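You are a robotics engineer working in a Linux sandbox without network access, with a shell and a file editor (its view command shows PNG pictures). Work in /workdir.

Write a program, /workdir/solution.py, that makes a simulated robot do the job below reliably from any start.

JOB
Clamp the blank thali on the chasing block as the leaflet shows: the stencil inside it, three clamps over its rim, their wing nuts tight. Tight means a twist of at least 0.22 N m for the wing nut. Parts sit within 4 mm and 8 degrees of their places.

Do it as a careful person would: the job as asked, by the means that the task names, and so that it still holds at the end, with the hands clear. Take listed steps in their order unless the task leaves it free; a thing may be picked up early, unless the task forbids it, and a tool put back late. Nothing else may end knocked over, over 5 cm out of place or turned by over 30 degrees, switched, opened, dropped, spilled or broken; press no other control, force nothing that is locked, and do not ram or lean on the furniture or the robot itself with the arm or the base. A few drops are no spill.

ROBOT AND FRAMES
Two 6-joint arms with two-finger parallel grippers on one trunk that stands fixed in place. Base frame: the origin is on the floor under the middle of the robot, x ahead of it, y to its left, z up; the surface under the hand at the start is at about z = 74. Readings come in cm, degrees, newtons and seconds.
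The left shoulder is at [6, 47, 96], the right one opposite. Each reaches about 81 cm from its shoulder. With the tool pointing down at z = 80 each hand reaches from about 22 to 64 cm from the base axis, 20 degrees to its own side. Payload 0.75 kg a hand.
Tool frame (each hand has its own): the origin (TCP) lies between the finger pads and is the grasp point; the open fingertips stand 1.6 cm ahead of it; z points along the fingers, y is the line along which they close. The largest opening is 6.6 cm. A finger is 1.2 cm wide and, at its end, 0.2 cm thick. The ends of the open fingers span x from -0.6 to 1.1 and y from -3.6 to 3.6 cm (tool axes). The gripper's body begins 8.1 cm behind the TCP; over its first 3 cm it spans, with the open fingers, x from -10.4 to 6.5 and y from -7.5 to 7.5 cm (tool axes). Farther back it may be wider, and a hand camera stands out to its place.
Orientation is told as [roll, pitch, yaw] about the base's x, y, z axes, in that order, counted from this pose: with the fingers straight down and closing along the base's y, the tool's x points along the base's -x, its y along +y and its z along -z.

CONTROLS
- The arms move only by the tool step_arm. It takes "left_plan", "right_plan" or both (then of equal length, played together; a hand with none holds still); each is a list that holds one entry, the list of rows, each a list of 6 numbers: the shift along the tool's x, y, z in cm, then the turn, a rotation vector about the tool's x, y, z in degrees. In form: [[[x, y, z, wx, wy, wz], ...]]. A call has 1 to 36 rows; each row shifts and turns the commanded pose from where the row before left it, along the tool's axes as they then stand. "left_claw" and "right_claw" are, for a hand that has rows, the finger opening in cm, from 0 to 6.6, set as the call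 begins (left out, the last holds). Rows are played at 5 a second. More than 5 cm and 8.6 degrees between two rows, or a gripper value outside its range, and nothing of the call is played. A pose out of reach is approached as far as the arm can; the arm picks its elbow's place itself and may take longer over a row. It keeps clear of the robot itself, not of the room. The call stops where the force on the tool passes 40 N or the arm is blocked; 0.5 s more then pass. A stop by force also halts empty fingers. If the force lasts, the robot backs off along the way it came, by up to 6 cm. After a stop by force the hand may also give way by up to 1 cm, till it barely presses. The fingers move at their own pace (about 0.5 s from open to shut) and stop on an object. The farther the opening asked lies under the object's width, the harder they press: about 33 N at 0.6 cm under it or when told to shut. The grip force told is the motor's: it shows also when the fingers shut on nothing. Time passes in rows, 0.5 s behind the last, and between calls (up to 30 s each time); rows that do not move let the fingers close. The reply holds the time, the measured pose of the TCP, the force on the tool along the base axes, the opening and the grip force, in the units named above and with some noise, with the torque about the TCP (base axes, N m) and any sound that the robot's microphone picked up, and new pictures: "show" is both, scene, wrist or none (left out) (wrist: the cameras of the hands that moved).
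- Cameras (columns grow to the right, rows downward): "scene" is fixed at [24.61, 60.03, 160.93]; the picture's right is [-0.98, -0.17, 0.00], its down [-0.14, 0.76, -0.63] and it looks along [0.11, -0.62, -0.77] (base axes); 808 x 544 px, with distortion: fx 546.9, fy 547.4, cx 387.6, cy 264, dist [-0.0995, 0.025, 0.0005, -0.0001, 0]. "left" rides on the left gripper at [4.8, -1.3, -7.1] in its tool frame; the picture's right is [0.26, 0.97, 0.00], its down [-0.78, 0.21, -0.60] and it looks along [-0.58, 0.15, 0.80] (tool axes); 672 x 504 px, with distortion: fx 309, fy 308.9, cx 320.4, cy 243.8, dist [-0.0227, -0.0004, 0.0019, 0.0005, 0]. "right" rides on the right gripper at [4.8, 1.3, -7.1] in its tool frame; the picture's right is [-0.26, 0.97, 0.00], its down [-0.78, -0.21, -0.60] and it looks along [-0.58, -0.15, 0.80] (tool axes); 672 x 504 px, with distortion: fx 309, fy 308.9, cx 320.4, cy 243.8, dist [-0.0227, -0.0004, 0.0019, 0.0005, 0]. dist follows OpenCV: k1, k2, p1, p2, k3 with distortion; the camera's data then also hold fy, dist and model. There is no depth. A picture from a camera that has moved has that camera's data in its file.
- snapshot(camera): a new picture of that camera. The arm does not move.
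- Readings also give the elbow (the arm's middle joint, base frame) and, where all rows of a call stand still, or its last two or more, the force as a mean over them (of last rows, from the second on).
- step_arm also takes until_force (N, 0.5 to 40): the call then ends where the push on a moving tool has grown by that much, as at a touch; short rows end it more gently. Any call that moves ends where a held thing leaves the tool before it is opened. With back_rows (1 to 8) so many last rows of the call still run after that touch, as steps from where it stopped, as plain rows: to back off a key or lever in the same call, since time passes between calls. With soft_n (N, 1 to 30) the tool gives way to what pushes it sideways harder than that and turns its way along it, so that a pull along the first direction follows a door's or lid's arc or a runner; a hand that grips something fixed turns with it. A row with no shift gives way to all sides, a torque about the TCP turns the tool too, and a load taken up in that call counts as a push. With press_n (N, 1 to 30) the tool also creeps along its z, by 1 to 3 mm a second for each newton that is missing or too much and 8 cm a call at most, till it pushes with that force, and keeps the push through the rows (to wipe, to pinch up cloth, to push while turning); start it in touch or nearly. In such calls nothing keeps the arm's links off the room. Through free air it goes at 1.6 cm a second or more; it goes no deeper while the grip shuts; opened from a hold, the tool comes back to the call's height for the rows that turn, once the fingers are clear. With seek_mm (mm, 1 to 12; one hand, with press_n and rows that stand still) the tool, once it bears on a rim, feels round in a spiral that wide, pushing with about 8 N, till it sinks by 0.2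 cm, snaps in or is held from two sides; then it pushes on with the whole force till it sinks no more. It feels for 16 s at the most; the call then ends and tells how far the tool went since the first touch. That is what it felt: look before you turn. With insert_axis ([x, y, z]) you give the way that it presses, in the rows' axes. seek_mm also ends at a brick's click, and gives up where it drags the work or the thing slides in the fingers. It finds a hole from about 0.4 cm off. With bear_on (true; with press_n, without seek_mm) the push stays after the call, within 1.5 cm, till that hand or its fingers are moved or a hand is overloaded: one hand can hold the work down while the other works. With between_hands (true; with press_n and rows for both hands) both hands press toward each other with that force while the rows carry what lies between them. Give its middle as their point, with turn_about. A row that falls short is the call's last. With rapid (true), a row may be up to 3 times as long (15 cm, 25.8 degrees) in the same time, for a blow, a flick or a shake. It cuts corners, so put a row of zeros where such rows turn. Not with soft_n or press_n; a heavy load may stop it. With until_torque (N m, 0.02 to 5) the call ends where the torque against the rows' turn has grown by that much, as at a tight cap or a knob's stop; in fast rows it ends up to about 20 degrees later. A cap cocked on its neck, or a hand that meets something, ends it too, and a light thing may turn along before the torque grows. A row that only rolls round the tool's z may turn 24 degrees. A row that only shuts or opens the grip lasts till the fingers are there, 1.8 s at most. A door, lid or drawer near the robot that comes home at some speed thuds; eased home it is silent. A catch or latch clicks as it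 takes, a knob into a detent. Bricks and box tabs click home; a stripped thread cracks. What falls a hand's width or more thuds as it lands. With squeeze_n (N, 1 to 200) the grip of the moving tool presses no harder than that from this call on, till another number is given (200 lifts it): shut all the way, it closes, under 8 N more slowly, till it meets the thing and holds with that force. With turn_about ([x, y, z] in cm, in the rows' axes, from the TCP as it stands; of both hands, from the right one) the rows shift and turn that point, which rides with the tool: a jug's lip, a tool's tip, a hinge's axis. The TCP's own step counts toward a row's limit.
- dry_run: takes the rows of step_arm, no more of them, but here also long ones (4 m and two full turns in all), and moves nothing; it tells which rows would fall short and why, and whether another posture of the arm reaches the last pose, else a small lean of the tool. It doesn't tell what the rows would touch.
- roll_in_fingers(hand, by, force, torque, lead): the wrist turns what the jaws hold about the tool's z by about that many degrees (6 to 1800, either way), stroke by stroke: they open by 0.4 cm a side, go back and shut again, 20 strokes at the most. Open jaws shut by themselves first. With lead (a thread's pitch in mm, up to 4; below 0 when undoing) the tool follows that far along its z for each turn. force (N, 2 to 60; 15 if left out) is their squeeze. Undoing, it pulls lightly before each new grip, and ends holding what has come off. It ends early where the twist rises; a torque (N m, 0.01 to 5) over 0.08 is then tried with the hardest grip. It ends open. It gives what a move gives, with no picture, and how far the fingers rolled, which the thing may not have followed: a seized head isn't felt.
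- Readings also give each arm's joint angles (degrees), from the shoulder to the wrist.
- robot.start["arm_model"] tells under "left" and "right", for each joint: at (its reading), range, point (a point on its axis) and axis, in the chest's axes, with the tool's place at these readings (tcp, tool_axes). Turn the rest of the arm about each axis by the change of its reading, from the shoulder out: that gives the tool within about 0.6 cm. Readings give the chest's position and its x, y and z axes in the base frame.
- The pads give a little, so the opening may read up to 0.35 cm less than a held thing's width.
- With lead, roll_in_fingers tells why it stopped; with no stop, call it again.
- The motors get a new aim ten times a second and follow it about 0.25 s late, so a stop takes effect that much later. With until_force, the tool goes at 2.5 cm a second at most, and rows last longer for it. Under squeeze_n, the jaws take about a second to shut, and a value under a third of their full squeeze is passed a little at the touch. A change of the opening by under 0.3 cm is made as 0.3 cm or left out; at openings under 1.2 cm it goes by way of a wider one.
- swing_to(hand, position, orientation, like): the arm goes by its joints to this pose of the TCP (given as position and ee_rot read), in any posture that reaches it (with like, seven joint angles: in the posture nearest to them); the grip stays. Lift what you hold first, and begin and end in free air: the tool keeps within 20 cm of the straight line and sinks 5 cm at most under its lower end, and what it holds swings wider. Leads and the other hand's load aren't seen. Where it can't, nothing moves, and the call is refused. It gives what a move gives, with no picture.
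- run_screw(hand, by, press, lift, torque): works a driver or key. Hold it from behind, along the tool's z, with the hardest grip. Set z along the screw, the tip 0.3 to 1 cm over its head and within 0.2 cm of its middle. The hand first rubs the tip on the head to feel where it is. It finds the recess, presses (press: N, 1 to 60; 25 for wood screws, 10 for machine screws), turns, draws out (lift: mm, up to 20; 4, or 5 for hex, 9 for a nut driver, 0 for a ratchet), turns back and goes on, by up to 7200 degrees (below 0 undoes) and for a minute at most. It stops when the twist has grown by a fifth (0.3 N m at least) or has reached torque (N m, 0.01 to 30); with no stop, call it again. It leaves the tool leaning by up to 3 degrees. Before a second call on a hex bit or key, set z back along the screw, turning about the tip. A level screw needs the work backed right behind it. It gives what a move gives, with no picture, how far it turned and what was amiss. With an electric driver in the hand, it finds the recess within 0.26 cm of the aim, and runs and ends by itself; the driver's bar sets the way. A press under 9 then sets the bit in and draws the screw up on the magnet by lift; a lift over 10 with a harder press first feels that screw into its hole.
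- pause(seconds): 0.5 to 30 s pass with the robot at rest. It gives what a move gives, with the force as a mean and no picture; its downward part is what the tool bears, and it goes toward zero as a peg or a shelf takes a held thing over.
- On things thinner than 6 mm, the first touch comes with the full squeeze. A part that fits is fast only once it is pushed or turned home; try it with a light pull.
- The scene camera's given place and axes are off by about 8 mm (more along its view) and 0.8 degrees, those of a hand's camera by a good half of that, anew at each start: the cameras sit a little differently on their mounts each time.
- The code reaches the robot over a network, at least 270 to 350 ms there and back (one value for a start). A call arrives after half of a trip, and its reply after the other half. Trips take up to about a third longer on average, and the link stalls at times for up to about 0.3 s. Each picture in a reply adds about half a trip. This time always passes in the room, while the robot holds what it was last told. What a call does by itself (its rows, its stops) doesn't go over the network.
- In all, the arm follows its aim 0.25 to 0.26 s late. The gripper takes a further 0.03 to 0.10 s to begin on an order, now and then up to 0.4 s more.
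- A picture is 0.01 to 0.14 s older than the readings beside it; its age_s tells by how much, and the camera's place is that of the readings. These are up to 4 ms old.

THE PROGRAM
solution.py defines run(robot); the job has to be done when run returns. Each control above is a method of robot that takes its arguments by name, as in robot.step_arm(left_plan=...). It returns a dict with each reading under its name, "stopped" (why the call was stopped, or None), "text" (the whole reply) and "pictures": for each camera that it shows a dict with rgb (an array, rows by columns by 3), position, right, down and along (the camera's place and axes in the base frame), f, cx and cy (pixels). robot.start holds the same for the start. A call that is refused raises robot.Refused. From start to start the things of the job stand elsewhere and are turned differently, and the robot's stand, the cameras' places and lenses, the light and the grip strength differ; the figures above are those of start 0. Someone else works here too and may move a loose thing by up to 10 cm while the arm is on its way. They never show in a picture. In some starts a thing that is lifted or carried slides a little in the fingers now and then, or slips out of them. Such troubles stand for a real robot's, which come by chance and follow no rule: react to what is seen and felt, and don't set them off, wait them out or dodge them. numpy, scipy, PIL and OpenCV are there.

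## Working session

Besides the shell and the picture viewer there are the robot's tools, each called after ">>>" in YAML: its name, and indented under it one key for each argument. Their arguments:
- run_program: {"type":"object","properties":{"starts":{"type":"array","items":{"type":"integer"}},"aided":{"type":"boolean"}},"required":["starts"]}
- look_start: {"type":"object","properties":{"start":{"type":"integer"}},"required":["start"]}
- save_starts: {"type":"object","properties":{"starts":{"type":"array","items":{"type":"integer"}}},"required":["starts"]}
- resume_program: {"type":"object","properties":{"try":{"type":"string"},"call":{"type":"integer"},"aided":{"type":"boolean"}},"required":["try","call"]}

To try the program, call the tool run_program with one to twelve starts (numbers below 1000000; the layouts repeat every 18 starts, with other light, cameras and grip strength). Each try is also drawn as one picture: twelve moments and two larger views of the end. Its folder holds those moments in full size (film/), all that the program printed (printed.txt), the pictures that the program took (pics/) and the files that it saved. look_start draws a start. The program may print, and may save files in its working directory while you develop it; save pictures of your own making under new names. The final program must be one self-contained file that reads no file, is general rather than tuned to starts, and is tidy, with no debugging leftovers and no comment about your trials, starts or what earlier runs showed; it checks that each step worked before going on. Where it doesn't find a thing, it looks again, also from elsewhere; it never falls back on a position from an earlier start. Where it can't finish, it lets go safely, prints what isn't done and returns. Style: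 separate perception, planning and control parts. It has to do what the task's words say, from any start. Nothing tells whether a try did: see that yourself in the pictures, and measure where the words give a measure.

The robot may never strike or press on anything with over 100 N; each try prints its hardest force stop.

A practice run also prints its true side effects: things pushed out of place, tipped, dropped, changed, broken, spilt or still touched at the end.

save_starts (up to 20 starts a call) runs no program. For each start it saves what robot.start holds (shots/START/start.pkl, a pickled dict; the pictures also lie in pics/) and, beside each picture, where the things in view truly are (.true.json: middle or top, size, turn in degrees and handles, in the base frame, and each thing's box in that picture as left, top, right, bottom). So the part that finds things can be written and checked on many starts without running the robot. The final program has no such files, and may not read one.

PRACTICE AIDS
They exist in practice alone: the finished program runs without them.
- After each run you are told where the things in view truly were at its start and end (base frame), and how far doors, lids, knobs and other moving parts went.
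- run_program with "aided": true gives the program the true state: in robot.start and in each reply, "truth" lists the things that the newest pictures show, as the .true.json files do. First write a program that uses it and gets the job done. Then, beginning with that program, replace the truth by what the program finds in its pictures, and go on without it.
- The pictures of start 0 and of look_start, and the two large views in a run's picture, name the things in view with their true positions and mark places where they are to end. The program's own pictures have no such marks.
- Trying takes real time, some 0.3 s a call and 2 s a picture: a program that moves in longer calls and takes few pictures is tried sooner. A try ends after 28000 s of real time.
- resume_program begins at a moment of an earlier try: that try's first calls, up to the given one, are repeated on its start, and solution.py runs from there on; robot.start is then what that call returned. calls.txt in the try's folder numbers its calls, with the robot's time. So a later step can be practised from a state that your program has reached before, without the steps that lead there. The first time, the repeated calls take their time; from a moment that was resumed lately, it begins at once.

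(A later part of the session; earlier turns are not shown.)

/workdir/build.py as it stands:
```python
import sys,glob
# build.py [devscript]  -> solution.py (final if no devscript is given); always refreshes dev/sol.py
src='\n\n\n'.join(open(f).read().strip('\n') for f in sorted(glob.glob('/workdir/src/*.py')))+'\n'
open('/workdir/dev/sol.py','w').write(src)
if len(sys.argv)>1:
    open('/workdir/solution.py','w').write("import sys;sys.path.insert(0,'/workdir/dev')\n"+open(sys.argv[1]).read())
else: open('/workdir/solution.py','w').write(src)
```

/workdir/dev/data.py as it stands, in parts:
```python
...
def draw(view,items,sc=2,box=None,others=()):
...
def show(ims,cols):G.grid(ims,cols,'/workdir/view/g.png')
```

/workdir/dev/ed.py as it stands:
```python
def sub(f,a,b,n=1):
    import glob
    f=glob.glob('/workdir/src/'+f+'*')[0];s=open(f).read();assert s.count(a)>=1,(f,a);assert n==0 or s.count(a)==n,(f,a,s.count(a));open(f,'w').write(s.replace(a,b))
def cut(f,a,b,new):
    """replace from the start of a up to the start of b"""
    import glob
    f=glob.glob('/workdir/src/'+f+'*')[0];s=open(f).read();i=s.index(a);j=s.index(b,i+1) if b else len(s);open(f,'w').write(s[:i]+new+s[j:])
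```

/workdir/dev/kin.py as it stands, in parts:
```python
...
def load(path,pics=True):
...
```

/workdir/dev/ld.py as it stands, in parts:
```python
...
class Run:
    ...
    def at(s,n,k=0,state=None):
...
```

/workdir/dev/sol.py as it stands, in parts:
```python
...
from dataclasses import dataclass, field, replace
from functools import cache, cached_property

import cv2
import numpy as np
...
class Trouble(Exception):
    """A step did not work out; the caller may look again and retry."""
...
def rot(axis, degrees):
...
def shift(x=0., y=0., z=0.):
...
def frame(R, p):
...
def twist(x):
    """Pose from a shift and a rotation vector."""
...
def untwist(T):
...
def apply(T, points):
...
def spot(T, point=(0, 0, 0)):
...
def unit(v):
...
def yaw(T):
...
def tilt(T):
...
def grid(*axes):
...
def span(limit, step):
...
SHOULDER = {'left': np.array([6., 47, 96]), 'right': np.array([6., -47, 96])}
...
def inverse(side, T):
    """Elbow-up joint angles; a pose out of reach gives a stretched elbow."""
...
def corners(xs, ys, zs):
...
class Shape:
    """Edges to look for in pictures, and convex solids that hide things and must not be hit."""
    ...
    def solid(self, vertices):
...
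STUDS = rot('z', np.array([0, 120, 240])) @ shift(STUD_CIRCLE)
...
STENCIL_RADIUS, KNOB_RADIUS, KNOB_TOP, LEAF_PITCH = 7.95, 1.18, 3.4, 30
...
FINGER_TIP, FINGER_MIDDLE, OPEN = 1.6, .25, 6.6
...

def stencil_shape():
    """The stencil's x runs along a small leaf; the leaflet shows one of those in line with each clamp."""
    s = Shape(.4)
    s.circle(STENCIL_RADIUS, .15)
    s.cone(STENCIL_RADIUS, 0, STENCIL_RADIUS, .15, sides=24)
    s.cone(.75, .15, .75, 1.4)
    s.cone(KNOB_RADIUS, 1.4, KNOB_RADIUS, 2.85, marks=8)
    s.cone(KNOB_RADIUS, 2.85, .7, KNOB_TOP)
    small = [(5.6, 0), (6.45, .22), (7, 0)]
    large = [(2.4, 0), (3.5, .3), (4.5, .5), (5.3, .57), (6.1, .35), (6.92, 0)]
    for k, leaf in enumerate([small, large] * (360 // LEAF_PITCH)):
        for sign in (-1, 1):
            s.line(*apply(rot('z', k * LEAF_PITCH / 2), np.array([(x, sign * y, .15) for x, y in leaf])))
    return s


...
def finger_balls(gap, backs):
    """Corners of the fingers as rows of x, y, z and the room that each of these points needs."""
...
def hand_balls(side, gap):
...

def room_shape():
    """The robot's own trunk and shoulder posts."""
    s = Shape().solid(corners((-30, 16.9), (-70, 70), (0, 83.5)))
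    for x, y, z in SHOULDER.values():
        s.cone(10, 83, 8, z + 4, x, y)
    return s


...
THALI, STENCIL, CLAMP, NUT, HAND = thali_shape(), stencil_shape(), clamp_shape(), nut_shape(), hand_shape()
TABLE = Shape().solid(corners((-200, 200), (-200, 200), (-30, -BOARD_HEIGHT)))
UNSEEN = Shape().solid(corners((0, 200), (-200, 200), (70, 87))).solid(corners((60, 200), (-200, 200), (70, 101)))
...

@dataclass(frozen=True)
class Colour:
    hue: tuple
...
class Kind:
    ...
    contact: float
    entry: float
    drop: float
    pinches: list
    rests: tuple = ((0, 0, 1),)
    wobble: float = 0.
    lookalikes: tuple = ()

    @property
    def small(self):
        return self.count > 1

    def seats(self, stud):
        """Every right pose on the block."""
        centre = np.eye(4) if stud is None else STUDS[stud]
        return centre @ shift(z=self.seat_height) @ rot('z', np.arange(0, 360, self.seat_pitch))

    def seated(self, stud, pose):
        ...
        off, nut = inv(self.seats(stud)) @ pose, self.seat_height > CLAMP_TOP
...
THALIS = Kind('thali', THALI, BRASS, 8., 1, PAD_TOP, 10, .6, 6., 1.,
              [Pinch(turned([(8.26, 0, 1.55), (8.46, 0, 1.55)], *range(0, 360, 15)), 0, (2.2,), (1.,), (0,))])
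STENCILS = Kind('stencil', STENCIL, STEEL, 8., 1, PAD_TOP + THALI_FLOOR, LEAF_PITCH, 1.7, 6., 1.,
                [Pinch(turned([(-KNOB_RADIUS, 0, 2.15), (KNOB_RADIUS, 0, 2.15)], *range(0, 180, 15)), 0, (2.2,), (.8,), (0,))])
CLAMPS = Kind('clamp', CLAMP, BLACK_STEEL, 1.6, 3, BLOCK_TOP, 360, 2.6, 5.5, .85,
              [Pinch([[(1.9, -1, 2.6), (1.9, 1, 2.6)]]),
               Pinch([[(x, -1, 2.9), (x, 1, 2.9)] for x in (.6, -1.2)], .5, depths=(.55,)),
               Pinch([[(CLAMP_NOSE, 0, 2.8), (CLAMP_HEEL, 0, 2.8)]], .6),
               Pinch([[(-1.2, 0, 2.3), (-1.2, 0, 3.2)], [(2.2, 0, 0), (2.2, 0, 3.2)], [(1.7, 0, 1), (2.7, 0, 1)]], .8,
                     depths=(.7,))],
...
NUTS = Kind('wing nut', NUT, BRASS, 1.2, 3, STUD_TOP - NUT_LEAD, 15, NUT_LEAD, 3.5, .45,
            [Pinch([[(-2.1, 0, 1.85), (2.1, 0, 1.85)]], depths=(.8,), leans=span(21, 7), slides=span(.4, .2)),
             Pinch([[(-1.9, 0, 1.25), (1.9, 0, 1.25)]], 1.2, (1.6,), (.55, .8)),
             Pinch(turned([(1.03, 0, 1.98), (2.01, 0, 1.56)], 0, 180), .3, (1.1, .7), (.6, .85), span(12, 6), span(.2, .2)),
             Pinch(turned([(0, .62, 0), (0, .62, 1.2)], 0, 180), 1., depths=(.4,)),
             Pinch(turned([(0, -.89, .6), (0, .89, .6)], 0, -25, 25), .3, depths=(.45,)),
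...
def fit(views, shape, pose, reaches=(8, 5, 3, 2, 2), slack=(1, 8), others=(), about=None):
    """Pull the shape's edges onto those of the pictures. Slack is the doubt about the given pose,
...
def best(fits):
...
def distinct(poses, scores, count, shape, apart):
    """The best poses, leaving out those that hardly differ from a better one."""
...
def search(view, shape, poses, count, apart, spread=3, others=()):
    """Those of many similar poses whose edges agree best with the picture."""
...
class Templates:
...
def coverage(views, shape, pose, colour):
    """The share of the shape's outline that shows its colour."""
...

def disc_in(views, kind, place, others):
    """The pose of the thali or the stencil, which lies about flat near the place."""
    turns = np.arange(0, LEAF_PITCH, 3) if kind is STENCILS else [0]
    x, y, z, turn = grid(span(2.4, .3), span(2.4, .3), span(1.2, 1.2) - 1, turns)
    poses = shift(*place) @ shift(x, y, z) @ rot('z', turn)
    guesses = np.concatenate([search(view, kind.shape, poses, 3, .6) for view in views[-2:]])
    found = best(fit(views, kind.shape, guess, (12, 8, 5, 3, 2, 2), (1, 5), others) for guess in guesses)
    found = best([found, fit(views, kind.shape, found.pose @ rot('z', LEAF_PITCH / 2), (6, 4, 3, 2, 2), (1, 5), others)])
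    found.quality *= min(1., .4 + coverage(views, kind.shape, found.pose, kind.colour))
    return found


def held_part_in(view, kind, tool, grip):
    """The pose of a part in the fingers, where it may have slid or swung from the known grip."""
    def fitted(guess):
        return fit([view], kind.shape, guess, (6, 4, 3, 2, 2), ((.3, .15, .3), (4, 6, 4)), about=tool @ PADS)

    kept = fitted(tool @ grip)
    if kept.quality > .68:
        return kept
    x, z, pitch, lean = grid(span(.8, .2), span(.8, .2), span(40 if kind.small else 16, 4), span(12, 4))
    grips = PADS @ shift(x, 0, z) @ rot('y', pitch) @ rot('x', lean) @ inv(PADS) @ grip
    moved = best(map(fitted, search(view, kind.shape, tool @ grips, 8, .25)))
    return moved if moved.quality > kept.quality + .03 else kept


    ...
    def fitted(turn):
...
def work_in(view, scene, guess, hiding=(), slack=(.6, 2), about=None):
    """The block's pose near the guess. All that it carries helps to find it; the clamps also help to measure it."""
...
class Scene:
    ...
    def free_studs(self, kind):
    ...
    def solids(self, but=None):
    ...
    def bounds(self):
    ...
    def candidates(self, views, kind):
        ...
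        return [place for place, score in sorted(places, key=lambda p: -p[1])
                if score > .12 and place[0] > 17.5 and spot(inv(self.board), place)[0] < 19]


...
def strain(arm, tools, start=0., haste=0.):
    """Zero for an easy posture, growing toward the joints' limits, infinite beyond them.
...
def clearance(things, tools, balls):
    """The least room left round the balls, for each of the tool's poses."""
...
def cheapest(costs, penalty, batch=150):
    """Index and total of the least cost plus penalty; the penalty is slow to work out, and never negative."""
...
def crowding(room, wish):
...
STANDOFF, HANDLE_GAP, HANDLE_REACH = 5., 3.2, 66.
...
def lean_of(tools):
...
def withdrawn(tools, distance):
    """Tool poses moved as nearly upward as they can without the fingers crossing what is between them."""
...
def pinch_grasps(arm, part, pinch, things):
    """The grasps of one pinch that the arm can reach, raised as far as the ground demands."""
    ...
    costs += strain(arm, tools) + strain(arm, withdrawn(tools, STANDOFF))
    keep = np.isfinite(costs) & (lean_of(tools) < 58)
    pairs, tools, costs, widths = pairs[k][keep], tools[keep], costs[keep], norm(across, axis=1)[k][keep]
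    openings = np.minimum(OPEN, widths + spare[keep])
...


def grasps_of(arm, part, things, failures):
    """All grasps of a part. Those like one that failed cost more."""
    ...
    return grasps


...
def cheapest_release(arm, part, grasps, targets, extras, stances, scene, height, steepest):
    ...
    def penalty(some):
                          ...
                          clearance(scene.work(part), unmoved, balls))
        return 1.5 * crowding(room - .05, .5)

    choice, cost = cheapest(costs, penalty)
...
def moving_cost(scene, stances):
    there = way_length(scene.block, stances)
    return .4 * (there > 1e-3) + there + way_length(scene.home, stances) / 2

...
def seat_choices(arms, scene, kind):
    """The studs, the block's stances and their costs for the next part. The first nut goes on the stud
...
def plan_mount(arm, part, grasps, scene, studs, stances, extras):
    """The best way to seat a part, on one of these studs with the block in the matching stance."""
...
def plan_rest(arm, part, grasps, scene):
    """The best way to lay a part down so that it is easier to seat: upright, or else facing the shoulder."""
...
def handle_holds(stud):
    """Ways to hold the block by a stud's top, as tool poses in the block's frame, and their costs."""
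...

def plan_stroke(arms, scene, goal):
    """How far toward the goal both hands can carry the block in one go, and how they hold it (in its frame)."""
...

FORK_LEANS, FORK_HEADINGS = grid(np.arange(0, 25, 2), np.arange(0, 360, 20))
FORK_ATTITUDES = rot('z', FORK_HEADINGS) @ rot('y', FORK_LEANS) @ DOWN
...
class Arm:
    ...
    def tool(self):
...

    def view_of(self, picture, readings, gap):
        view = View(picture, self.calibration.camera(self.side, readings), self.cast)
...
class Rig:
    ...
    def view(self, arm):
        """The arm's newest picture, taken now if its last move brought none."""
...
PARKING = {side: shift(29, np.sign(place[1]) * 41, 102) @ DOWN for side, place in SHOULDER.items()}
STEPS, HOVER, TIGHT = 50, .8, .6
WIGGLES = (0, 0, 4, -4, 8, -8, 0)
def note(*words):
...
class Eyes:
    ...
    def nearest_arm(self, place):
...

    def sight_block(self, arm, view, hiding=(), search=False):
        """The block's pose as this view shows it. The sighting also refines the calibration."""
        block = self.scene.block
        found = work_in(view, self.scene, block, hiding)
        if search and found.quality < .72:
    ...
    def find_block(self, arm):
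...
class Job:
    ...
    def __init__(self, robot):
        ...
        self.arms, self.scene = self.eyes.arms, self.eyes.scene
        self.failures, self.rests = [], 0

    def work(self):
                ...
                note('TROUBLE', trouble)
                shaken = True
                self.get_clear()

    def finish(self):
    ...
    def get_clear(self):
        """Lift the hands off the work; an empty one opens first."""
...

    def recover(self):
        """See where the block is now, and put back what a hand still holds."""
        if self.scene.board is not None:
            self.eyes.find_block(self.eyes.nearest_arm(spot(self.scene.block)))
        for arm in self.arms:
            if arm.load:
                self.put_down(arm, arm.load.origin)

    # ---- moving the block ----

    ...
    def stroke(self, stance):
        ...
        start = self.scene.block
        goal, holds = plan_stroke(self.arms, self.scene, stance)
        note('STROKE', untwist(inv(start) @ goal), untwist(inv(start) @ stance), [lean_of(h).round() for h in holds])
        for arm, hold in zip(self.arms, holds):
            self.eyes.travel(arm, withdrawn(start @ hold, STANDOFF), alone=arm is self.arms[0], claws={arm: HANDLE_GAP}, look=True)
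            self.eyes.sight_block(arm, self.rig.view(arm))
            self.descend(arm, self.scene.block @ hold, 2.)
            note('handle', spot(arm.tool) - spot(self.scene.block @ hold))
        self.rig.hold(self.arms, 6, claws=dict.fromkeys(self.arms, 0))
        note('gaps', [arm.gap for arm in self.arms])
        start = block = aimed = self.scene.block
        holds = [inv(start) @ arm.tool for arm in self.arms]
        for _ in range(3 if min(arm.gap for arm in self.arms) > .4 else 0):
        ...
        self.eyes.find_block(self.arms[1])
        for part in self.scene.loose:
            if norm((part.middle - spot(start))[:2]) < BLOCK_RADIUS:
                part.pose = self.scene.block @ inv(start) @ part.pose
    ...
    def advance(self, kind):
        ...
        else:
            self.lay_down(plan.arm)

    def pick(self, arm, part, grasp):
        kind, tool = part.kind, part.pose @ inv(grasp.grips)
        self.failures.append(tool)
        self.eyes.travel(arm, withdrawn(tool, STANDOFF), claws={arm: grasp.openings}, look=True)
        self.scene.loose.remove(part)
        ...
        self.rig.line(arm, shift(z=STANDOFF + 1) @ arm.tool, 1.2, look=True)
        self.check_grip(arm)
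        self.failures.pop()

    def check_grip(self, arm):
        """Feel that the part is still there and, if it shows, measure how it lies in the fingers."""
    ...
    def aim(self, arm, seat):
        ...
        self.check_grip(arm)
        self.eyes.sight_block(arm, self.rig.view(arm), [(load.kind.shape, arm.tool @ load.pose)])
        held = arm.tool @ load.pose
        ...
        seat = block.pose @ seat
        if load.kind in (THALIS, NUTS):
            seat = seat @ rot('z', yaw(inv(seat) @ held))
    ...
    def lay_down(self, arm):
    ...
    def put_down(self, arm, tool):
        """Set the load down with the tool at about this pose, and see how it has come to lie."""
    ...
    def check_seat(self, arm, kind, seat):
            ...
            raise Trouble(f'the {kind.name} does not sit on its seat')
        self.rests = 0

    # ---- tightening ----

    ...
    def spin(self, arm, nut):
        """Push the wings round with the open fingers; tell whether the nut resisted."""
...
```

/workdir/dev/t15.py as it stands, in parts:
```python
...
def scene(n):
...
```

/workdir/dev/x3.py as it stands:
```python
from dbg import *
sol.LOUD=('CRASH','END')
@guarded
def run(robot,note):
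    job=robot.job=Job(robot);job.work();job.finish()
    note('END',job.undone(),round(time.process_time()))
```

View /workdir/view/g.png

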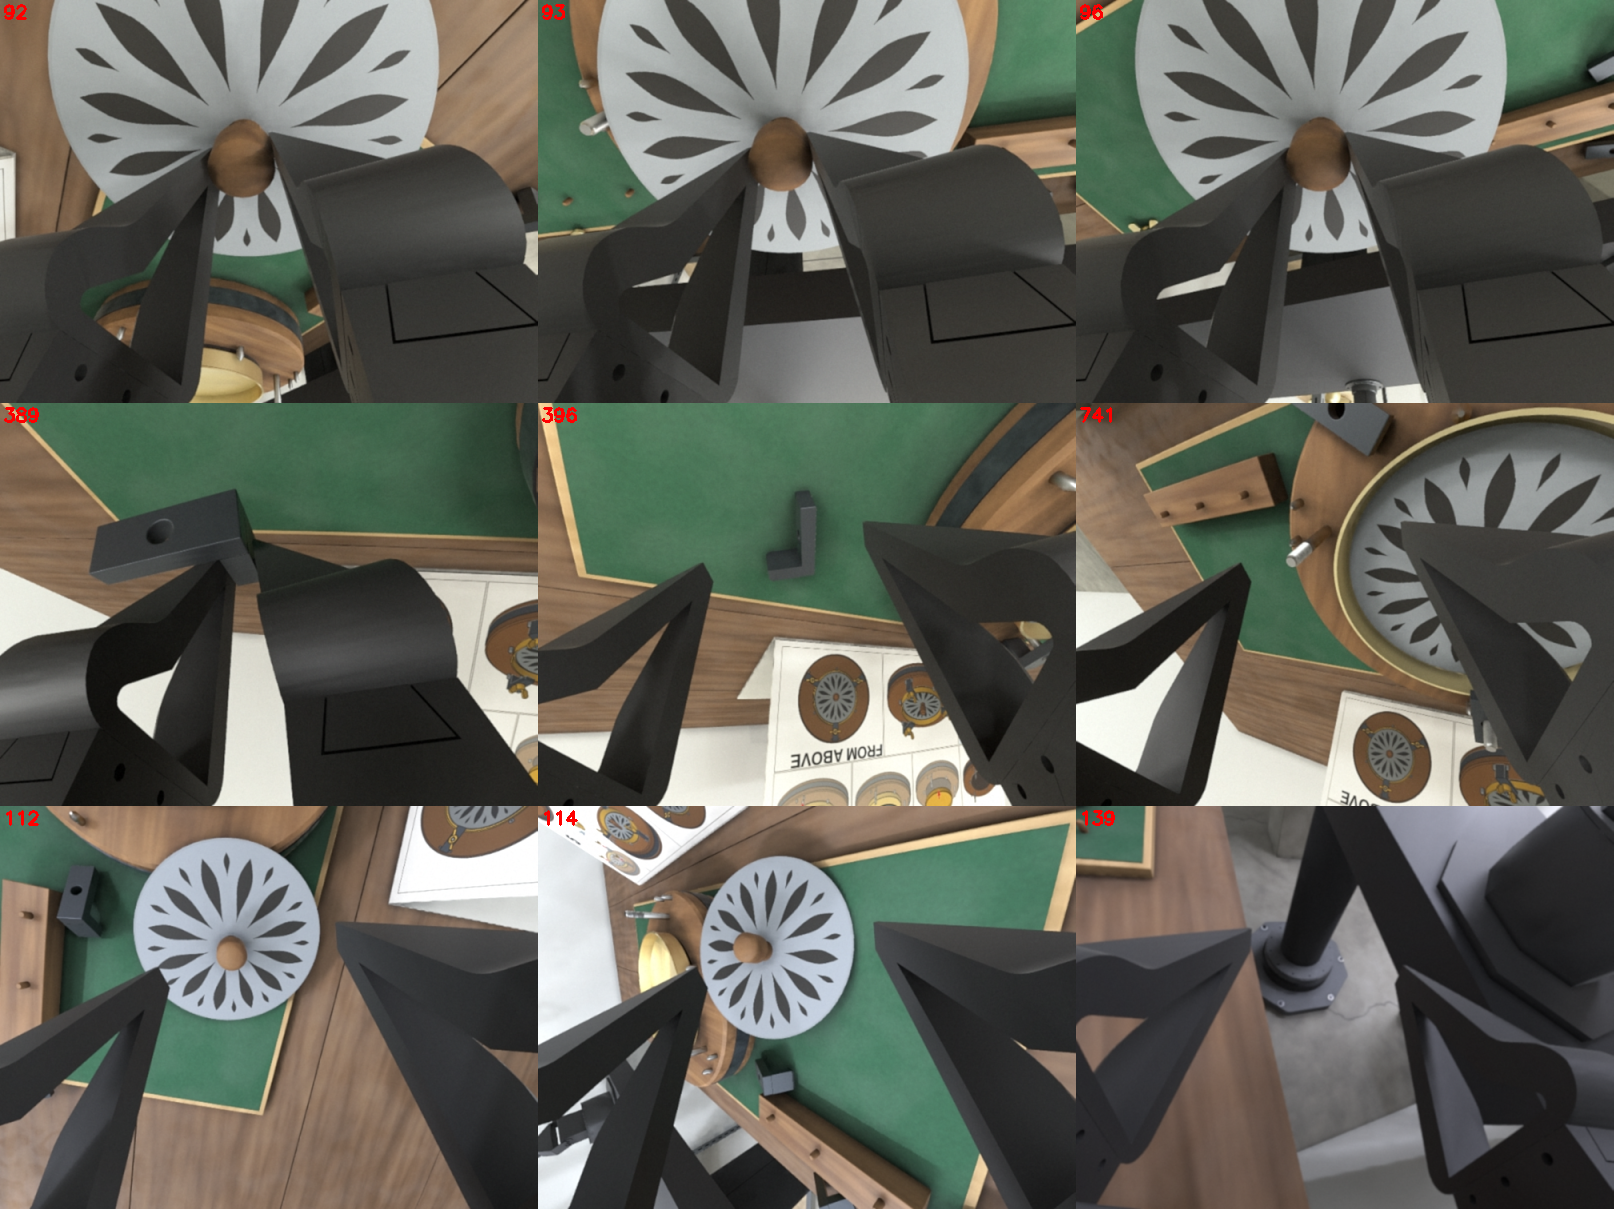

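```bash
cd /workdir/dev && cat > t29.py <<'E'
from ld import *
r=Run('026_start5')
for n in range(len(r.L)):
    R=r.L[n][2]
    if R.get('stopped') and n<900:print(n,R['stopped'][:70],R['left_position'],R['left_elbow'],R['left_joint angles'],R['left_ft_force'])
print(r.start['pictures']['scene']['position'])
for n in (137,138,140):print(n,r.L[n][2]['left_position'],r.L[n][2]['left_joint angles'])
E
python3 t29.py | cut -c1-220; cd ..; python3 - <<'E'
import cv2,numpy as np
a=cv2.imread('/workdir/runs/026_start5/film/00_0s.png');print(a.shape)
cv2.imwrite('/workdir/view/g.png',a)
E
```

```text
101 stopped in row 8 (right hand): the held thing left the tool; the comma [29.48, 41.1, 102.85] [-0.71, 48.62, 125.8] [13.3, -24.2, 0.0, 120.0, 1.0, 80.7, 12.3] [2.2, -0.4, 2.2]
139 stopped in row 14 (left hand): the arm was blocked; the commanded pose [29.06, 51.32, 85.28] [22.7, 58.0, 119.1] [-33.3, 29.7, 0.0, 115.9, 27.0, 93.4, 21.6] [1.9, 0.8, -1.1]
178 stopped in row 14 (left hand): the arm was blocked (forearm on somethi [29.38, 51.52, 86.55] [22.09, 57.4, 119.81] [-33.0, 27.6, 0.0, 115.3, 26.7, 94.9, 21.4] [-4.0, -5.6, 2.5]
217 stopped in row 13 (left hand): the arm was blocked; the commanded pose [29.5, 52.16, 86.35] [21.6, 57.1, 120.31] [-32.9, 26.1, 0.0, 115.3, 25.0, 92.7, 18.0] [4.8, 1.6, -0.6]
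256 stopped in row 13 (left hand): the arm was blocked; the commanded pose [29.23, 51.97, 86.58] [21.71, 57.2, 120.2] [-33.0, 26.6, 0.0, 115.2, 25.2, 94.2, 20.4] [-6.4, -12.5, 5.5]
294 stopped in row 13 (left hand): the arm was blocked (forearm on somethi [29.28, 52.01, 85.93] [21.89, 57.3, 119.98] [-33.0, 27.0, 0.0, 115.6, 25.2, 92.6, 18.7] [7.5, 3.0, -2.2]
379 stopped in row 13 (left hand): the arm was blocked (forearm on somethi [29.31, 52.49, 86.19] [21.41, 57.01, 120.49] [-32.9, 25.6, 0.0, 115.5, 23.8, 92.0, 17.4] [6.4, 3.5, -2.1]
416 stopped in row 13 (left hand): the arm was blocked (forearm on somethi [29.15, 52.32, 86.02] [21.5, 57.09, 120.3] [-33.1, 26.1, 0.0, 115.7, 24.2, 92.0, 18.4] [5.5, 2.1, -1.1]
456 stopped in row 5 (left hand): the force on the tool passed its limit a [26.41, 55.11, 91.22] [9.5, 49.69, 126.3] [-37.7, -2.9, 0.0, 128.9, 18.1, 78.3, 17.7] [6.5, 2.7, 0.2]
495 stopped in row 3 (left hand): the force on the tool passed its limit a [25.57, 54.76, 91.68] [6.59, 47.58, 126.59] [-41.6, -9.7, 0.0, 134.5, 22.0, 74.1, 25.6] [6.5, 2.0, 1.6]
533 stopped in row 18 (left hand): the force on the tool passed its limit  [35.14, 53.96, 85.71] [25.01, 56.02, 118.21] [-25.4, 32.2, 0.0, 99.3, 18.3, 96.6, 64.4] [0.6, -1.6, 1.3]
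574 stopped in row 9 (left hand): the arm was blocked (forearm on somethin [28.42, 53.69, 88.89] [14.39, 53.88, 124.59] [-39.3, 9.6, 0.0, 125.5, 27.1, 81.9, 46.2] [-8.2, -9.3, 1.8]
620 stopped in row 14 (left hand): the arm was blocked; the commanded pose [29.92, 50.97, 85.12] [24.28, 58.41, 117.7] [-32.0, 33.7, 0.0, 112.4, 28.0, 97.3, 6.1] [2.3, 0.0, -0.7]
702 stopped in row 13 (left hand): the arm was blocked; the commanded pose [29.67, 52.17, 86.14] [21.81, 57.2, 120.19] [-32.8, 26.6, 0.0, 114.9, 25.1, 92.7, 18.1] [3.3, -1.0, 0.6]
781 stopped in row 8 (left hand): the arm was blocked (forearm on somethin [26.6, 54.66, 87.85] [18.49, 55.61, 122.6] [-34.4, 18.5, 0.0, 118.3, 15.4, 91.4, -31.8] [4.2, 0.7, -0.9]
819 stopped in row 9 (left hand): the arm was blocked (forearm on somethin [26.72, 54.54, 87.76] [18.71, 55.69, 122.4] [-34.4, 18.9, 0.0, 118.2, 15.9, 91.4, -32.1] [3.5, -0.4, 0.8]
894 stopped in row 8 (left hand): the arm was blocked (forearm on somethin [26.19, 54.79, 87.46] [18.31, 55.59, 122.71] [-35.0, 18.0, 0.0, 119.5, 15.0, 89.8, -31.1] [0.2, -2.7, 1.5]
[  -0.8  -108.27  161.32]
137 [29.09, 40.95, 102.34] [13.9, -24.1, 0.0, 120.8, 1.0, 80.8, 12.8]
138 [25.22, 43.69, 90.16] [0.9, -6.5, 0.0, 133.3, 8.9, 75.0, 1.0]
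140 [29.03, 51.33, 85.26] [-33.3, 29.7, 0.0, 115.9, 26.9, 93.3, 21.5]
(400, 640, 3)
```

View /workdir/view/g.png

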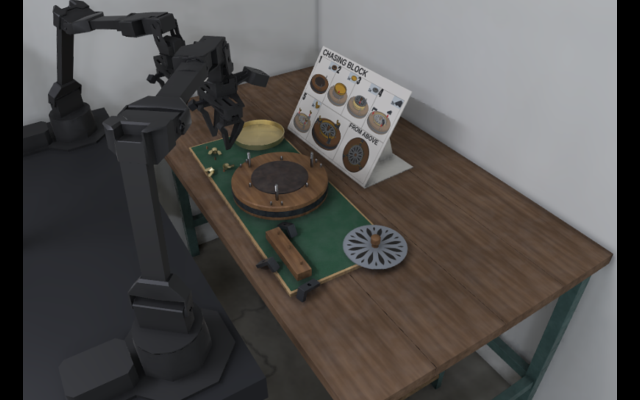

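```bash
cd /workdir/dev && cat > t29.py <<'E'
from ld import *
r=Run('026_start5')
for n in range(102,len(r.L)):
    R=r.L[n][2]
    if R.get('stopped') and n<1300:
        a=r.at(n).arms[0];B=hand_balls('left',a.gap);P=apply(a.tool,B[:,:3]);i=(P[:,1]+B[:,3]).argmax()
        print(n,R['stopped'][30:55],'wrist',spot(a.tool,(0,0,-20)),'max y',P[i]+(0,B[i,3],0),B[i,:3])
E
python3 t29.py | cut -c1-220 | head -16; cd ..; python3 - <<'E'
import cv2,numpy as np,glob
ims=[]
for k in range(18):
    f=[f for s in (k,k+18) for f in glob.glob(f'/workdir/runs/*_start{s}/film/00_0s.png')]
    a=cv2.resize(cv2.imread(f[-1]),(400,250),interpolation=cv2.INTER_AREA) if f else np.zeros((250,400,3),np.uint8)
    cv2.putText(a,str(k),(20,20),0,.7,(0,0,255),2);ims.append(a)
ims+=[0*ims[0]]*2
cv2.imwrite('/workdir/view/g.png',np.vstack([np.hstack(ims[i:i+4]) for i in range(0,20,4)]))
E
```

```text
139  the arm was blocked; the wrist [37.01 67.41 94.47] max y [37.01 72.21 94.47] [  0.   0. -20.]
178  the arm was blocked (for wrist [37.36 67.43 96.02] max y [37.36 72.23 96.02] [  0.   0. -20.]
217  the arm was blocked; the wrist [37.39 67.36 97.  ] max y [37.39 72.16 97.  ] [  0.   0. -20.]
256  the arm was blocked; the wrist [37.4  67.41 96.65] max y [37.4  72.21 96.65] [  0.   0. -20.]
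294  the arm was blocked (for wrist [37.26 67.35 96.3 ] max y [37.26 72.15 96.3 ] [  0.   0. -20.]
379  the arm was blocked (for wrist [37.34 67.34 97.22] max y [37.34 72.14 97.22] [  0.   0. -20.]
416  the arm was blocked (for wrist [37.16 67.35 96.81] max y [37.16 72.15 96.81] [  0.   0. -20.]
456 the force on the tool pas wrist [ 28.8   64.67 108.81] max y [30.35 70.62 96.54] [ -9.4   1.2 -11.3]
495 the force on the tool pas wrist [ 25.12  64.02 109.58] max y [26.04 70.67 97.47] [ -9.4   1.2 -11.3]
533  the force on the tool pa wrist [45.4  65.78 98.41] max y [37.18 70.77 88.86] [ -9.4   1.2 -11.3]
574 the arm was blocked (fore wrist [ 30.93  67.41 103.44] max y [ 30.93  72.21 103.44] [  0.   0. -20.]
620  the arm was blocked; the wrist [38.64 67.42 92.84] max y [38.64 72.22 92.84] [  0.   0. -20.]
702  the arm was blocked; the wrist [37.62 67.36 96.75] max y [37.62 72.16 96.75] [  0.   0. -20.]
781 the arm was blocked (fore wrist [ 35.56  67.28 100.78] max y [ 35.56  72.08 100.78] [  0.   0. -20.]
819 the arm was blocked (fore wrist [ 35.64  67.34 100.55] max y [ 35.64  72.14 100.55] [  0.   0. -20.]
894 the arm was blocked (fore wrist [ 34.94  67.31 100.64] max y [ 34.94  72.11 100.64] [  0.   0. -20.]
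```

View /workdir/view/g.png

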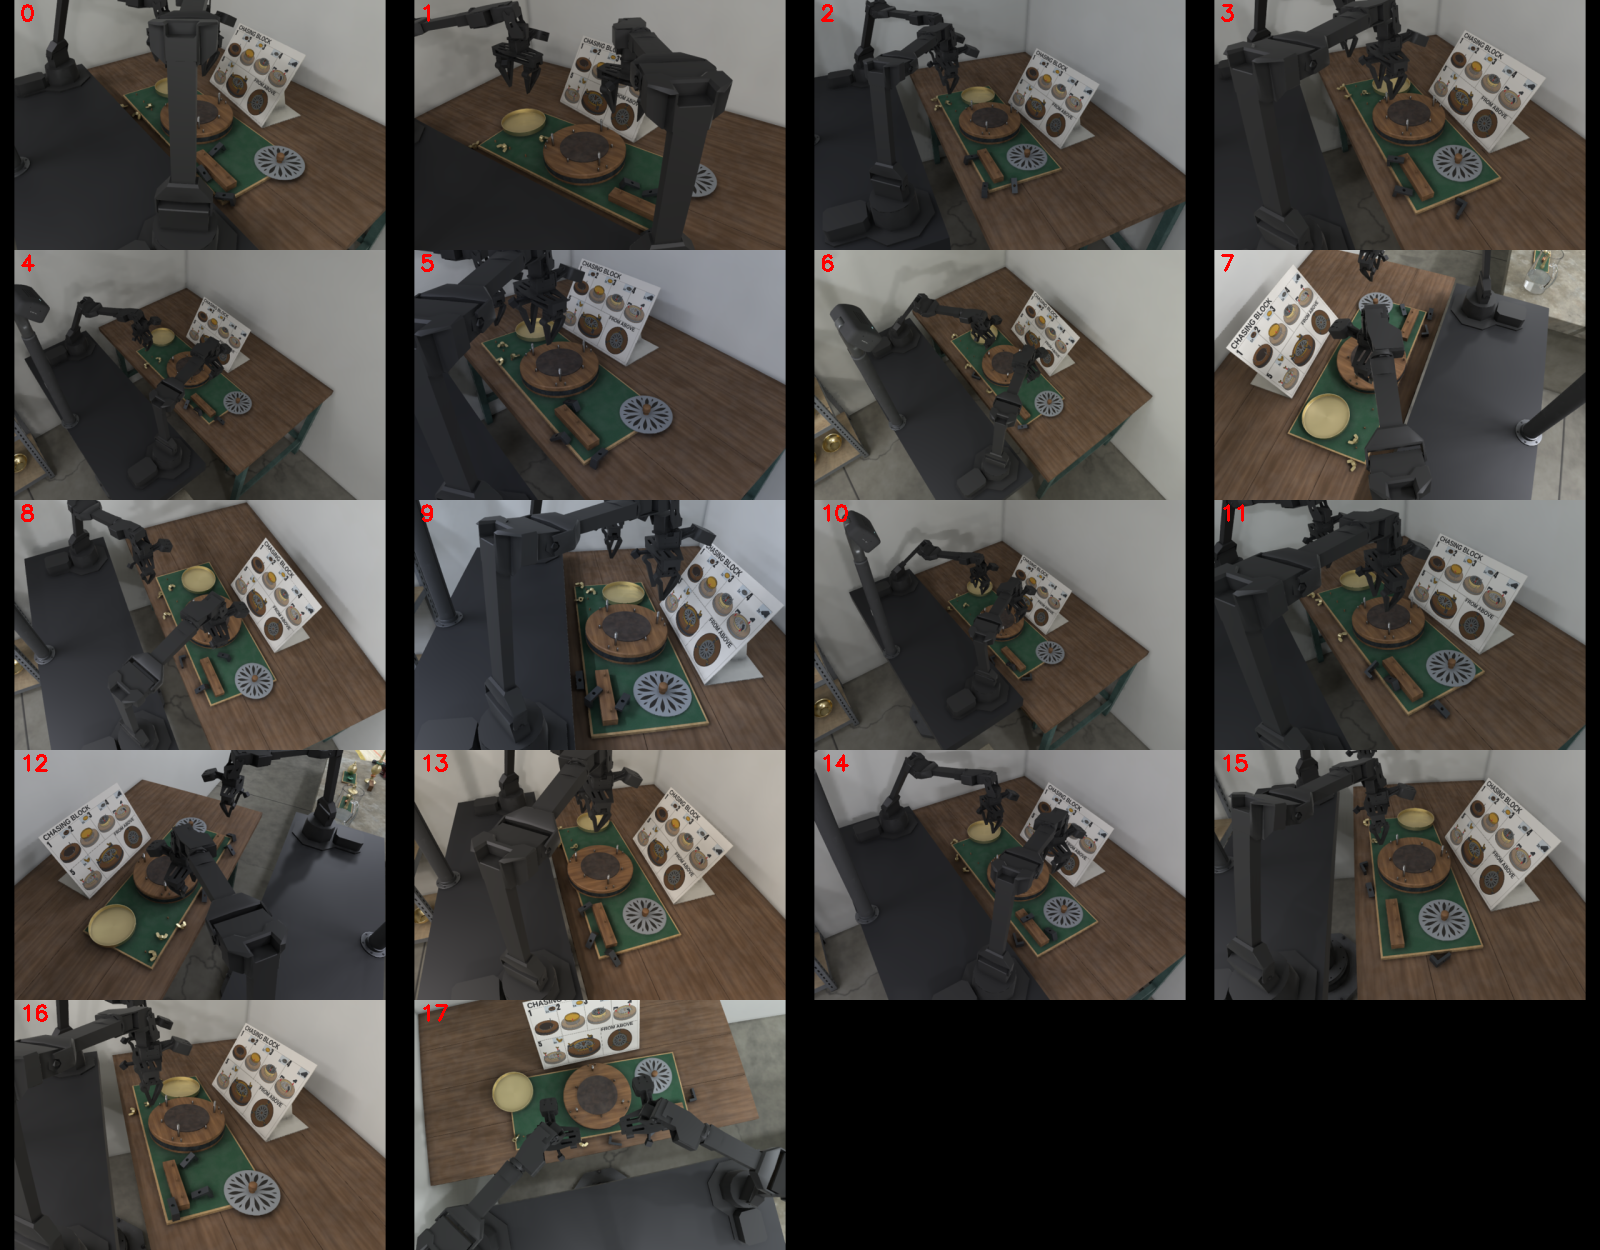

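```bash
cd /workdir/dev && cat > e4.py <<'E'
from ed import *
cut('c','def room_shape','    for x, y, z in SHOULDER','''def room_shape():
    """The robot's own trunk and shoulder posts, and the sides beyond which walls may stand."""
    s = Shape().solid(corners((-30, 16.9), (-70, 70), (0, 83.5)))
    for sides in ((61, 200), (-74, -200)):
        s.solid(corners((-200, 200), sides, (0, 200)))
''')
sub('c','def stencil_shape():','def stencil_shape(leaves=True):')
sub('c','[small, large] * (360 // LEAF_PITCH)):','[small, large] * (360 // LEAF_PITCH) * leaves):')
sub('c',"TABLE = Shape()","BARE_STENCIL = stencil_shape(leaves=False)\nTABLE = Shape()")
cut('e','def disc_in','def held_part_in','''def disc_in(views, kind, place, others):
    """The pose of the thali or the stencil, which lies flat near the place or leans on something."""
    outline = BARE_STENCIL if kind is STENCILS else THALI

    def detailed(guess):
        pose = fit(views, outline, guess, (12, 8, 5, 3, 2), (1, 5), others).pose
        return best(fit(views, kind.shape, pose @ rot('z', turn), (8, 5, 3, 2, 2), (.3, 4), others)
                    for turn in (range(0, LEAF_PITCH, 6) if kind is STENCILS else [0]))

    poses = shift(*place) @ shift(*grid(span(3, .3), span(3, .3), span(1.2, 1.2) - 1))
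    found = best(map(detailed, np.concatenate([search(view, outline, poses, 2, .6) for view in views[-2:]])))
    if found.quality < .62:
        heading, slope, rise = grid(range(0, 360, 45), (0, 14, 28), (0, 2.5))
        leaning = shift(*spot(found.pose)) @ shift(z=rise) @ rot('z', heading) @ rot('y', slope)
        fits = [fit(views, outline, guess, (30, 22, 16, 10, 6, 4), (3, 15)) for guess in leaning[(slope > 0) | (heading == 0)]]
        poses, scores = np.array([f.pose for f in fits]), np.array([f.quality for f in fits])
        found = best([found, *map(detailed, distinct(poses, scores, 2, outline, .5))])
    found.quality *= min(1., .4 + coverage(views, kind.shape, found.pose, kind.colour))
    return found


''')
sub('e','''    moved = best(map(fitted, search(view, kind.shape, tool @ grips, 8, .25)))
''','''    spins = rot('z', np.array([0] if kind is THALIS else span(12, 6)))
    moved = best(fitted(guess) for spin in spins for guess in search(view, kind.shape, tool @ grips @ spin, 3 if spin[0, 1] else 8, .25))
''')
sub('e','''if score > .12 and place[0] > 17.5 and spot(inv(self.board), place)[0] < 19]''','''if score > .12 and place[0] > 17.5 and -21.5 < spot(inv(self.board), place)[0] < 19 and place[1] < 54]''')
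# hooks
sub('g','''@dataclass
class Grasps:''','''def hooks(shape, grips, tools, openings):
    """Whether the open fingers would catch on the part as they come to these poses, or leave them."""
    points = finger_balls(openings, (0, .6, 1.2, 2)) * (1, 1, 1, 0)
    return np.min([clearance([(shape, np.eye(4))], inv(tools @ grips) @ withdrawn(tools, distance), points)
                   for distance in (.6, 1.2, 1.8, 2.4)], 0) < -.1


@dataclass
class Grasps:''')
cut('g','    keep = np.isfinite(costs)\n    room = clearance(things, shift(z=.25)','def grasps_of','''    grasps = Grasps(inv(tools) @ part.pose, widths, openings, shown, costs + (1 - shown) ** 2)[np.isfinite(costs)]
    tools = part.pose @ inv(grasps.grips)
    room = clearance(things, shift(z=.25) @ tools, hand_balls(arm.side, grasps.openings))
    grasps.costs += 2 * crowding(room - .08, .27) + 9 * hooks(part.kind.shape, grasps.grips, tools, grasps.openings)
    return grasps


''')
cut('g','def grasps_of','@dataclass\nclass Transfer','''def likeness_to(failures, poses):
    """A cost for poses that are like those of earlier, failed tries."""
    changes = [untwist(inv(failed) @ poses) for failed in failures if len(poses)]
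    return sum(1.5 * np.maximum(1 - norm(x[:, :3], axis=1) / 4 - norm(x[:, 3:], axis=1) / 50, 0) for x in changes)


def grasps_of(arm, part, things, failures):
    """All grasps of a part; failures are tool poses in the part's frame."""
    found = [vars(pinch_grasps(arm, part, pinch, things)).values() for pinch in part.kind.pinches]
    grasps = Grasps(*map(np.concatenate, zip(*found)))
    grasps = grasps[np.isfinite(grasps.costs)]
    grasps.costs += likeness_to(failures, inv(grasps.grips))
    return grasps


''')
sub('g','''        return 1.5 * crowding(room - .05, .5)
''','''        hooked = hooks(part.kind.shape, grasps.grips[i[some]], tools[some], grasps.openings[i[some]])
        return 1.5 * crowding(np.where(hooked, 0, room - .05), .5)
''')
sub('g','return .4 * (there > 1e-3)','return .9 * (there > 1e-3)')
# handles
cut('g','def plan_stroke','FORK_LEANS,','''def plan_stroke(arms, scene, goal, failures):
    """How far toward the goal both hands can carry the block in one go, and how they hold it (in its frame).
    The fingers close across the line between the two studs, so that the pads push rather than rub."""
    way = untwist(inv(scene.block) @ goal)
    shares = np.linspace(0, 1, int(abs(way[5]) / 5) + 2)[:25]
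    blocks = scene.block @ twist(shares[:, None] * way)
    gains = np.where((shares * abs(way[5]) > 14) | (shares == 1), .05 * abs(way[5]) * shares + (shares == 1), -np.inf)

    def options(arm, stud, other):
        holds, costs = handle_holds(stud)
        tools = blocks[:, None] @ holds
        rub = holds[:, :3, 1] @ unit(spot(STUDS[other]) - spot(STUDS[stud]))
        stretch = np.maximum(68 - inverse(arm.side, tools)[..., 2], 0) / 18
        room = clearance(scene.bounds() + scene.solids()[1:], tools[0], hand_balls(arm.side, HANDLE_GAP))
        costs = costs + 4 * rub ** 2 + crowding(room + .3, .5) + likeness_to(failures, holds)
        return holds, np.maximum.accumulate(costs + strain(arm, tools) + strain(arm, withdrawn(tools, STANDOFF)) + stretch ** 2)

    hands = [(options(arms[0], a, b), options(arms[1], b, a)) for a, b in permutations(scene.free_studs(NUTS), 2)]
    totals = np.array([left[1].min(1) + right[1].min(1) - gains for left, right in hands]).ravel()
    for way in np.argsort(totals)[:np.isfinite(totals).sum()]:
        ((holds, costs), (others, other_costs)), n = hands[way // len(shares)], way % len(shares)
        pairs = [(*cheapest(other_costs[n] + costs[n, i], lambda some: crowding(clearance(
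            [(HAND, holds[i])], others[some], hand_balls(arms[1].side, OPEN)) - 1, 3)), i) for i in np.argsort(costs[n])[:8]]
        j, total, i = min(pairs, key=lambda pair: pair[1])
        if total < totals[way] + gains[n] + 2:
            return blocks[n], [holds[i], others[j]]
    raise Trouble('the hands cannot move the block')


''')
sub('a','from functools import cache, cached_property\n','from functools import cache, cached_property\nfrom itertools import permutations\n')
# job
sub('i','STEPS, HOVER, TIGHT = 50, .8, .6','STEPS, PATIENCE = 70, 12\nHOVER, TIGHT = .8, .6')
sub('i','''        self.failures, self.rests = [], 0
''','''        self.failures, self.rests, self.setbacks = [], 0, 0
''')
sub('i','''                shaken = True
                self.get_clear()
''','''                shaken, self.setbacks = True, self.setbacks + 1
                self.get_clear()
                if self.setbacks == PATIENCE:
                    return
''')
sub('i','''        self.rests = 0

''','''        self.failures, self.rests, self.setbacks = [], 0, 0

''')
cut('i','    def recover(self):','    # ---- moving the block','''    def recover(self):
        """Put back what a hand still holds, and see where the block is now."""
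        for arm in self.arms:
            if arm.load:
                self.put_down(arm, arm.load.origin)
        if self.scene.board is not None:
            self.eyes.find_block(self.eyes.nearest_arm(spot(self.scene.block)))

''')
sub('i','plan_stroke(self.arms, self.scene, stance)','plan_stroke(self.arms, self.scene, stance, self.failures)')
sub('i',"        note('STROKE'","        self.failures += holds\n        note('STROKE'")
sub('i','''        for part in self.scene.loose:
            if norm((part.middle - spot(start))''','''        if abs(yaw(inv(goal) @ self.scene.block)) < 8:
            del self.failures[-2:]
        for part in self.scene.loose:
            if norm((part.middle - spot(start))''')
sub('i','        self.failures.append(tool)\n','        self.failures.append(inv(grasp.grips))\n')
sub('i','''        self.check_grip(arm)
        self.failures.pop()
''','''        self.check_grip(arm)
''')
sub('i','''            self.lay_down(plan.arm)
''','''            self.lay_down(plan.arm)
            self.failures.pop()
''')
sub('i','''    def sight_block(self, arm, view, hiding=(), search=False):''','''    def sight_block(self, arm, view, search=False):''')
sub('i','''        block = self.scene.block
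        found = work_in(view, self.scene, block, hiding)''','''        block, hiding = self.scene.block, arm.carried
        found = work_in(view, self.scene, block, hiding)''')
cut('i','        self.eyes.sight_block(arm, self.rig.view(arm), [(load.kind.shape',"        if load.kind in (THALIS, NUTS)",'''        self.eyes.sight_block(arm, self.rig.view(arm))
        block = work_in(self.rig.view(arm), self.scene, self.scene.block, arm.carried,
                        ((.15, .15, .08), (.2, .2, 1)), self.scene.block @ seat)
        if block.quality < .33 and block.count > 40:
            raise Trouble('the block is not where it was')
        held, seat = arm.tool @ load.pose, (block.pose if block.quality > .45 else self.scene.block) @ seat
''')
sub('h','''    def view_of(self''','''    @property
    def carried(self):
        """The load, if there is one, as a list of (shape, pose) things."""
        return [(self.load.kind.shape, self.tool @ self.load.pose)] if self.load else []

    def view_of(self''')
E
python3 e4.py; cd ..; python3 build.py dev/x3.py; cd dev
cat > t30.py <<'E'
from t25 import *
r=Run('026_start5');j=r.at(114);t=time.time()
V=[r.view(n,state=114) for n in (112,113,114)]
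f=disc_in(V,STENCILS,np.array([58,-21.5,76.08]),j.scene.solids());print(f.quality,spot(f.pose,STENCIL.middle),tilt(f.pose),time.time()-t)
ims=[draw(v,[(STENCIL,f.pose)],.8) for v in V]
r=Run('026_start7');j=r.at(92,k=9);L=j.arms[1].load;a=r.at(93,state=92,k=9).arms[1];t=time.time()
v=a.view_of(a.picture,a.readings,a.gap);f=held_part_in(v,STENCILS,a.tool,L.pose);print(f.quality,untwist(inv(a.tool@L.pose)@f.pose),time.time()-t)
for n in (333,384,412):
    j=r.at(n,k=9);sc=j.scene;part=[p for p in sc.loose if p.kind is CLAMPS][0];arm=j.arms[1];t=time.time()
    G=grasps_of(arm,part,sc.bounds()+sc.solids(part),[]);st,sn,ex=seat_choices(j.arms,sc,CLAMPS)
    for w in np.unique(G.widths.round(1)):
        g=G[G.widths.round(1)==w];m=plan_mount(arm,part,g,sc,st,sn,ex-ex.min());q=plan_rest(arm,part,g,sc)
        print(n,w,len(g.costs),g.costs.min().round(1),'mount',round(m.cost,1),m.grasp and (round(lean_of(part.pose@inv(m.grasp.grips))),round(lean_of(m.target@inv(m.grasp.grips)))),'rest',round(q.cost,1),round(tilt(q.target)))
    print(time.time()-t,part.pose[:3,2],part.middle)
show(ims,3)
E
python3 t30.py
```

```text
0.9257294327266858 [ 57.56 -22.11  79.76] 18.81241627738615 2.3570103645324707
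0.9033637147204621 [-0.06  0.06 -0.48  0.78  0.74 -7.85] 1.8194959163665771
333 0.9 153 0.9 mount inf None rest 7.1 90
333 1.0 50 0.9 mount inf None rest 7.1 90
333 3.2 90 1.0 mount inf None rest 7.2 90
333 5.3 93 0.7 mount 32.4 (55, 38) rest 6.9 90
0.8603835105895996 [-0.97 -0.26  0.  ] [ 48.54 -34.87  76.36]
384 0.9 158 0.9 mount inf None rest 7.1 90
384 1.0 50 0.9 mount inf None rest 7.1 90
384 3.2 90 1.0 mount inf None rest 7.2 90
384 5.3 93 0.7 mount 31.0 (55, 38) rest 6.9 90
0.9286713600158691 [-0.97 -0.26  0.  ] [ 48.54 -34.87  76.36]
412 0.9 162 0.9 mount inf None rest 7.0 89
412 1.0 50 0.8 mount inf None rest 7.0 89
412 3.2 84 1.0 mount inf None rest 7.2 89
412 5.3 102 0.7 mount 31.2 (55, 38) rest 6.8 89
0.9660451412200928 [-0.96 -0.27  0.01] [ 48.3  -34.89  76.35]
```

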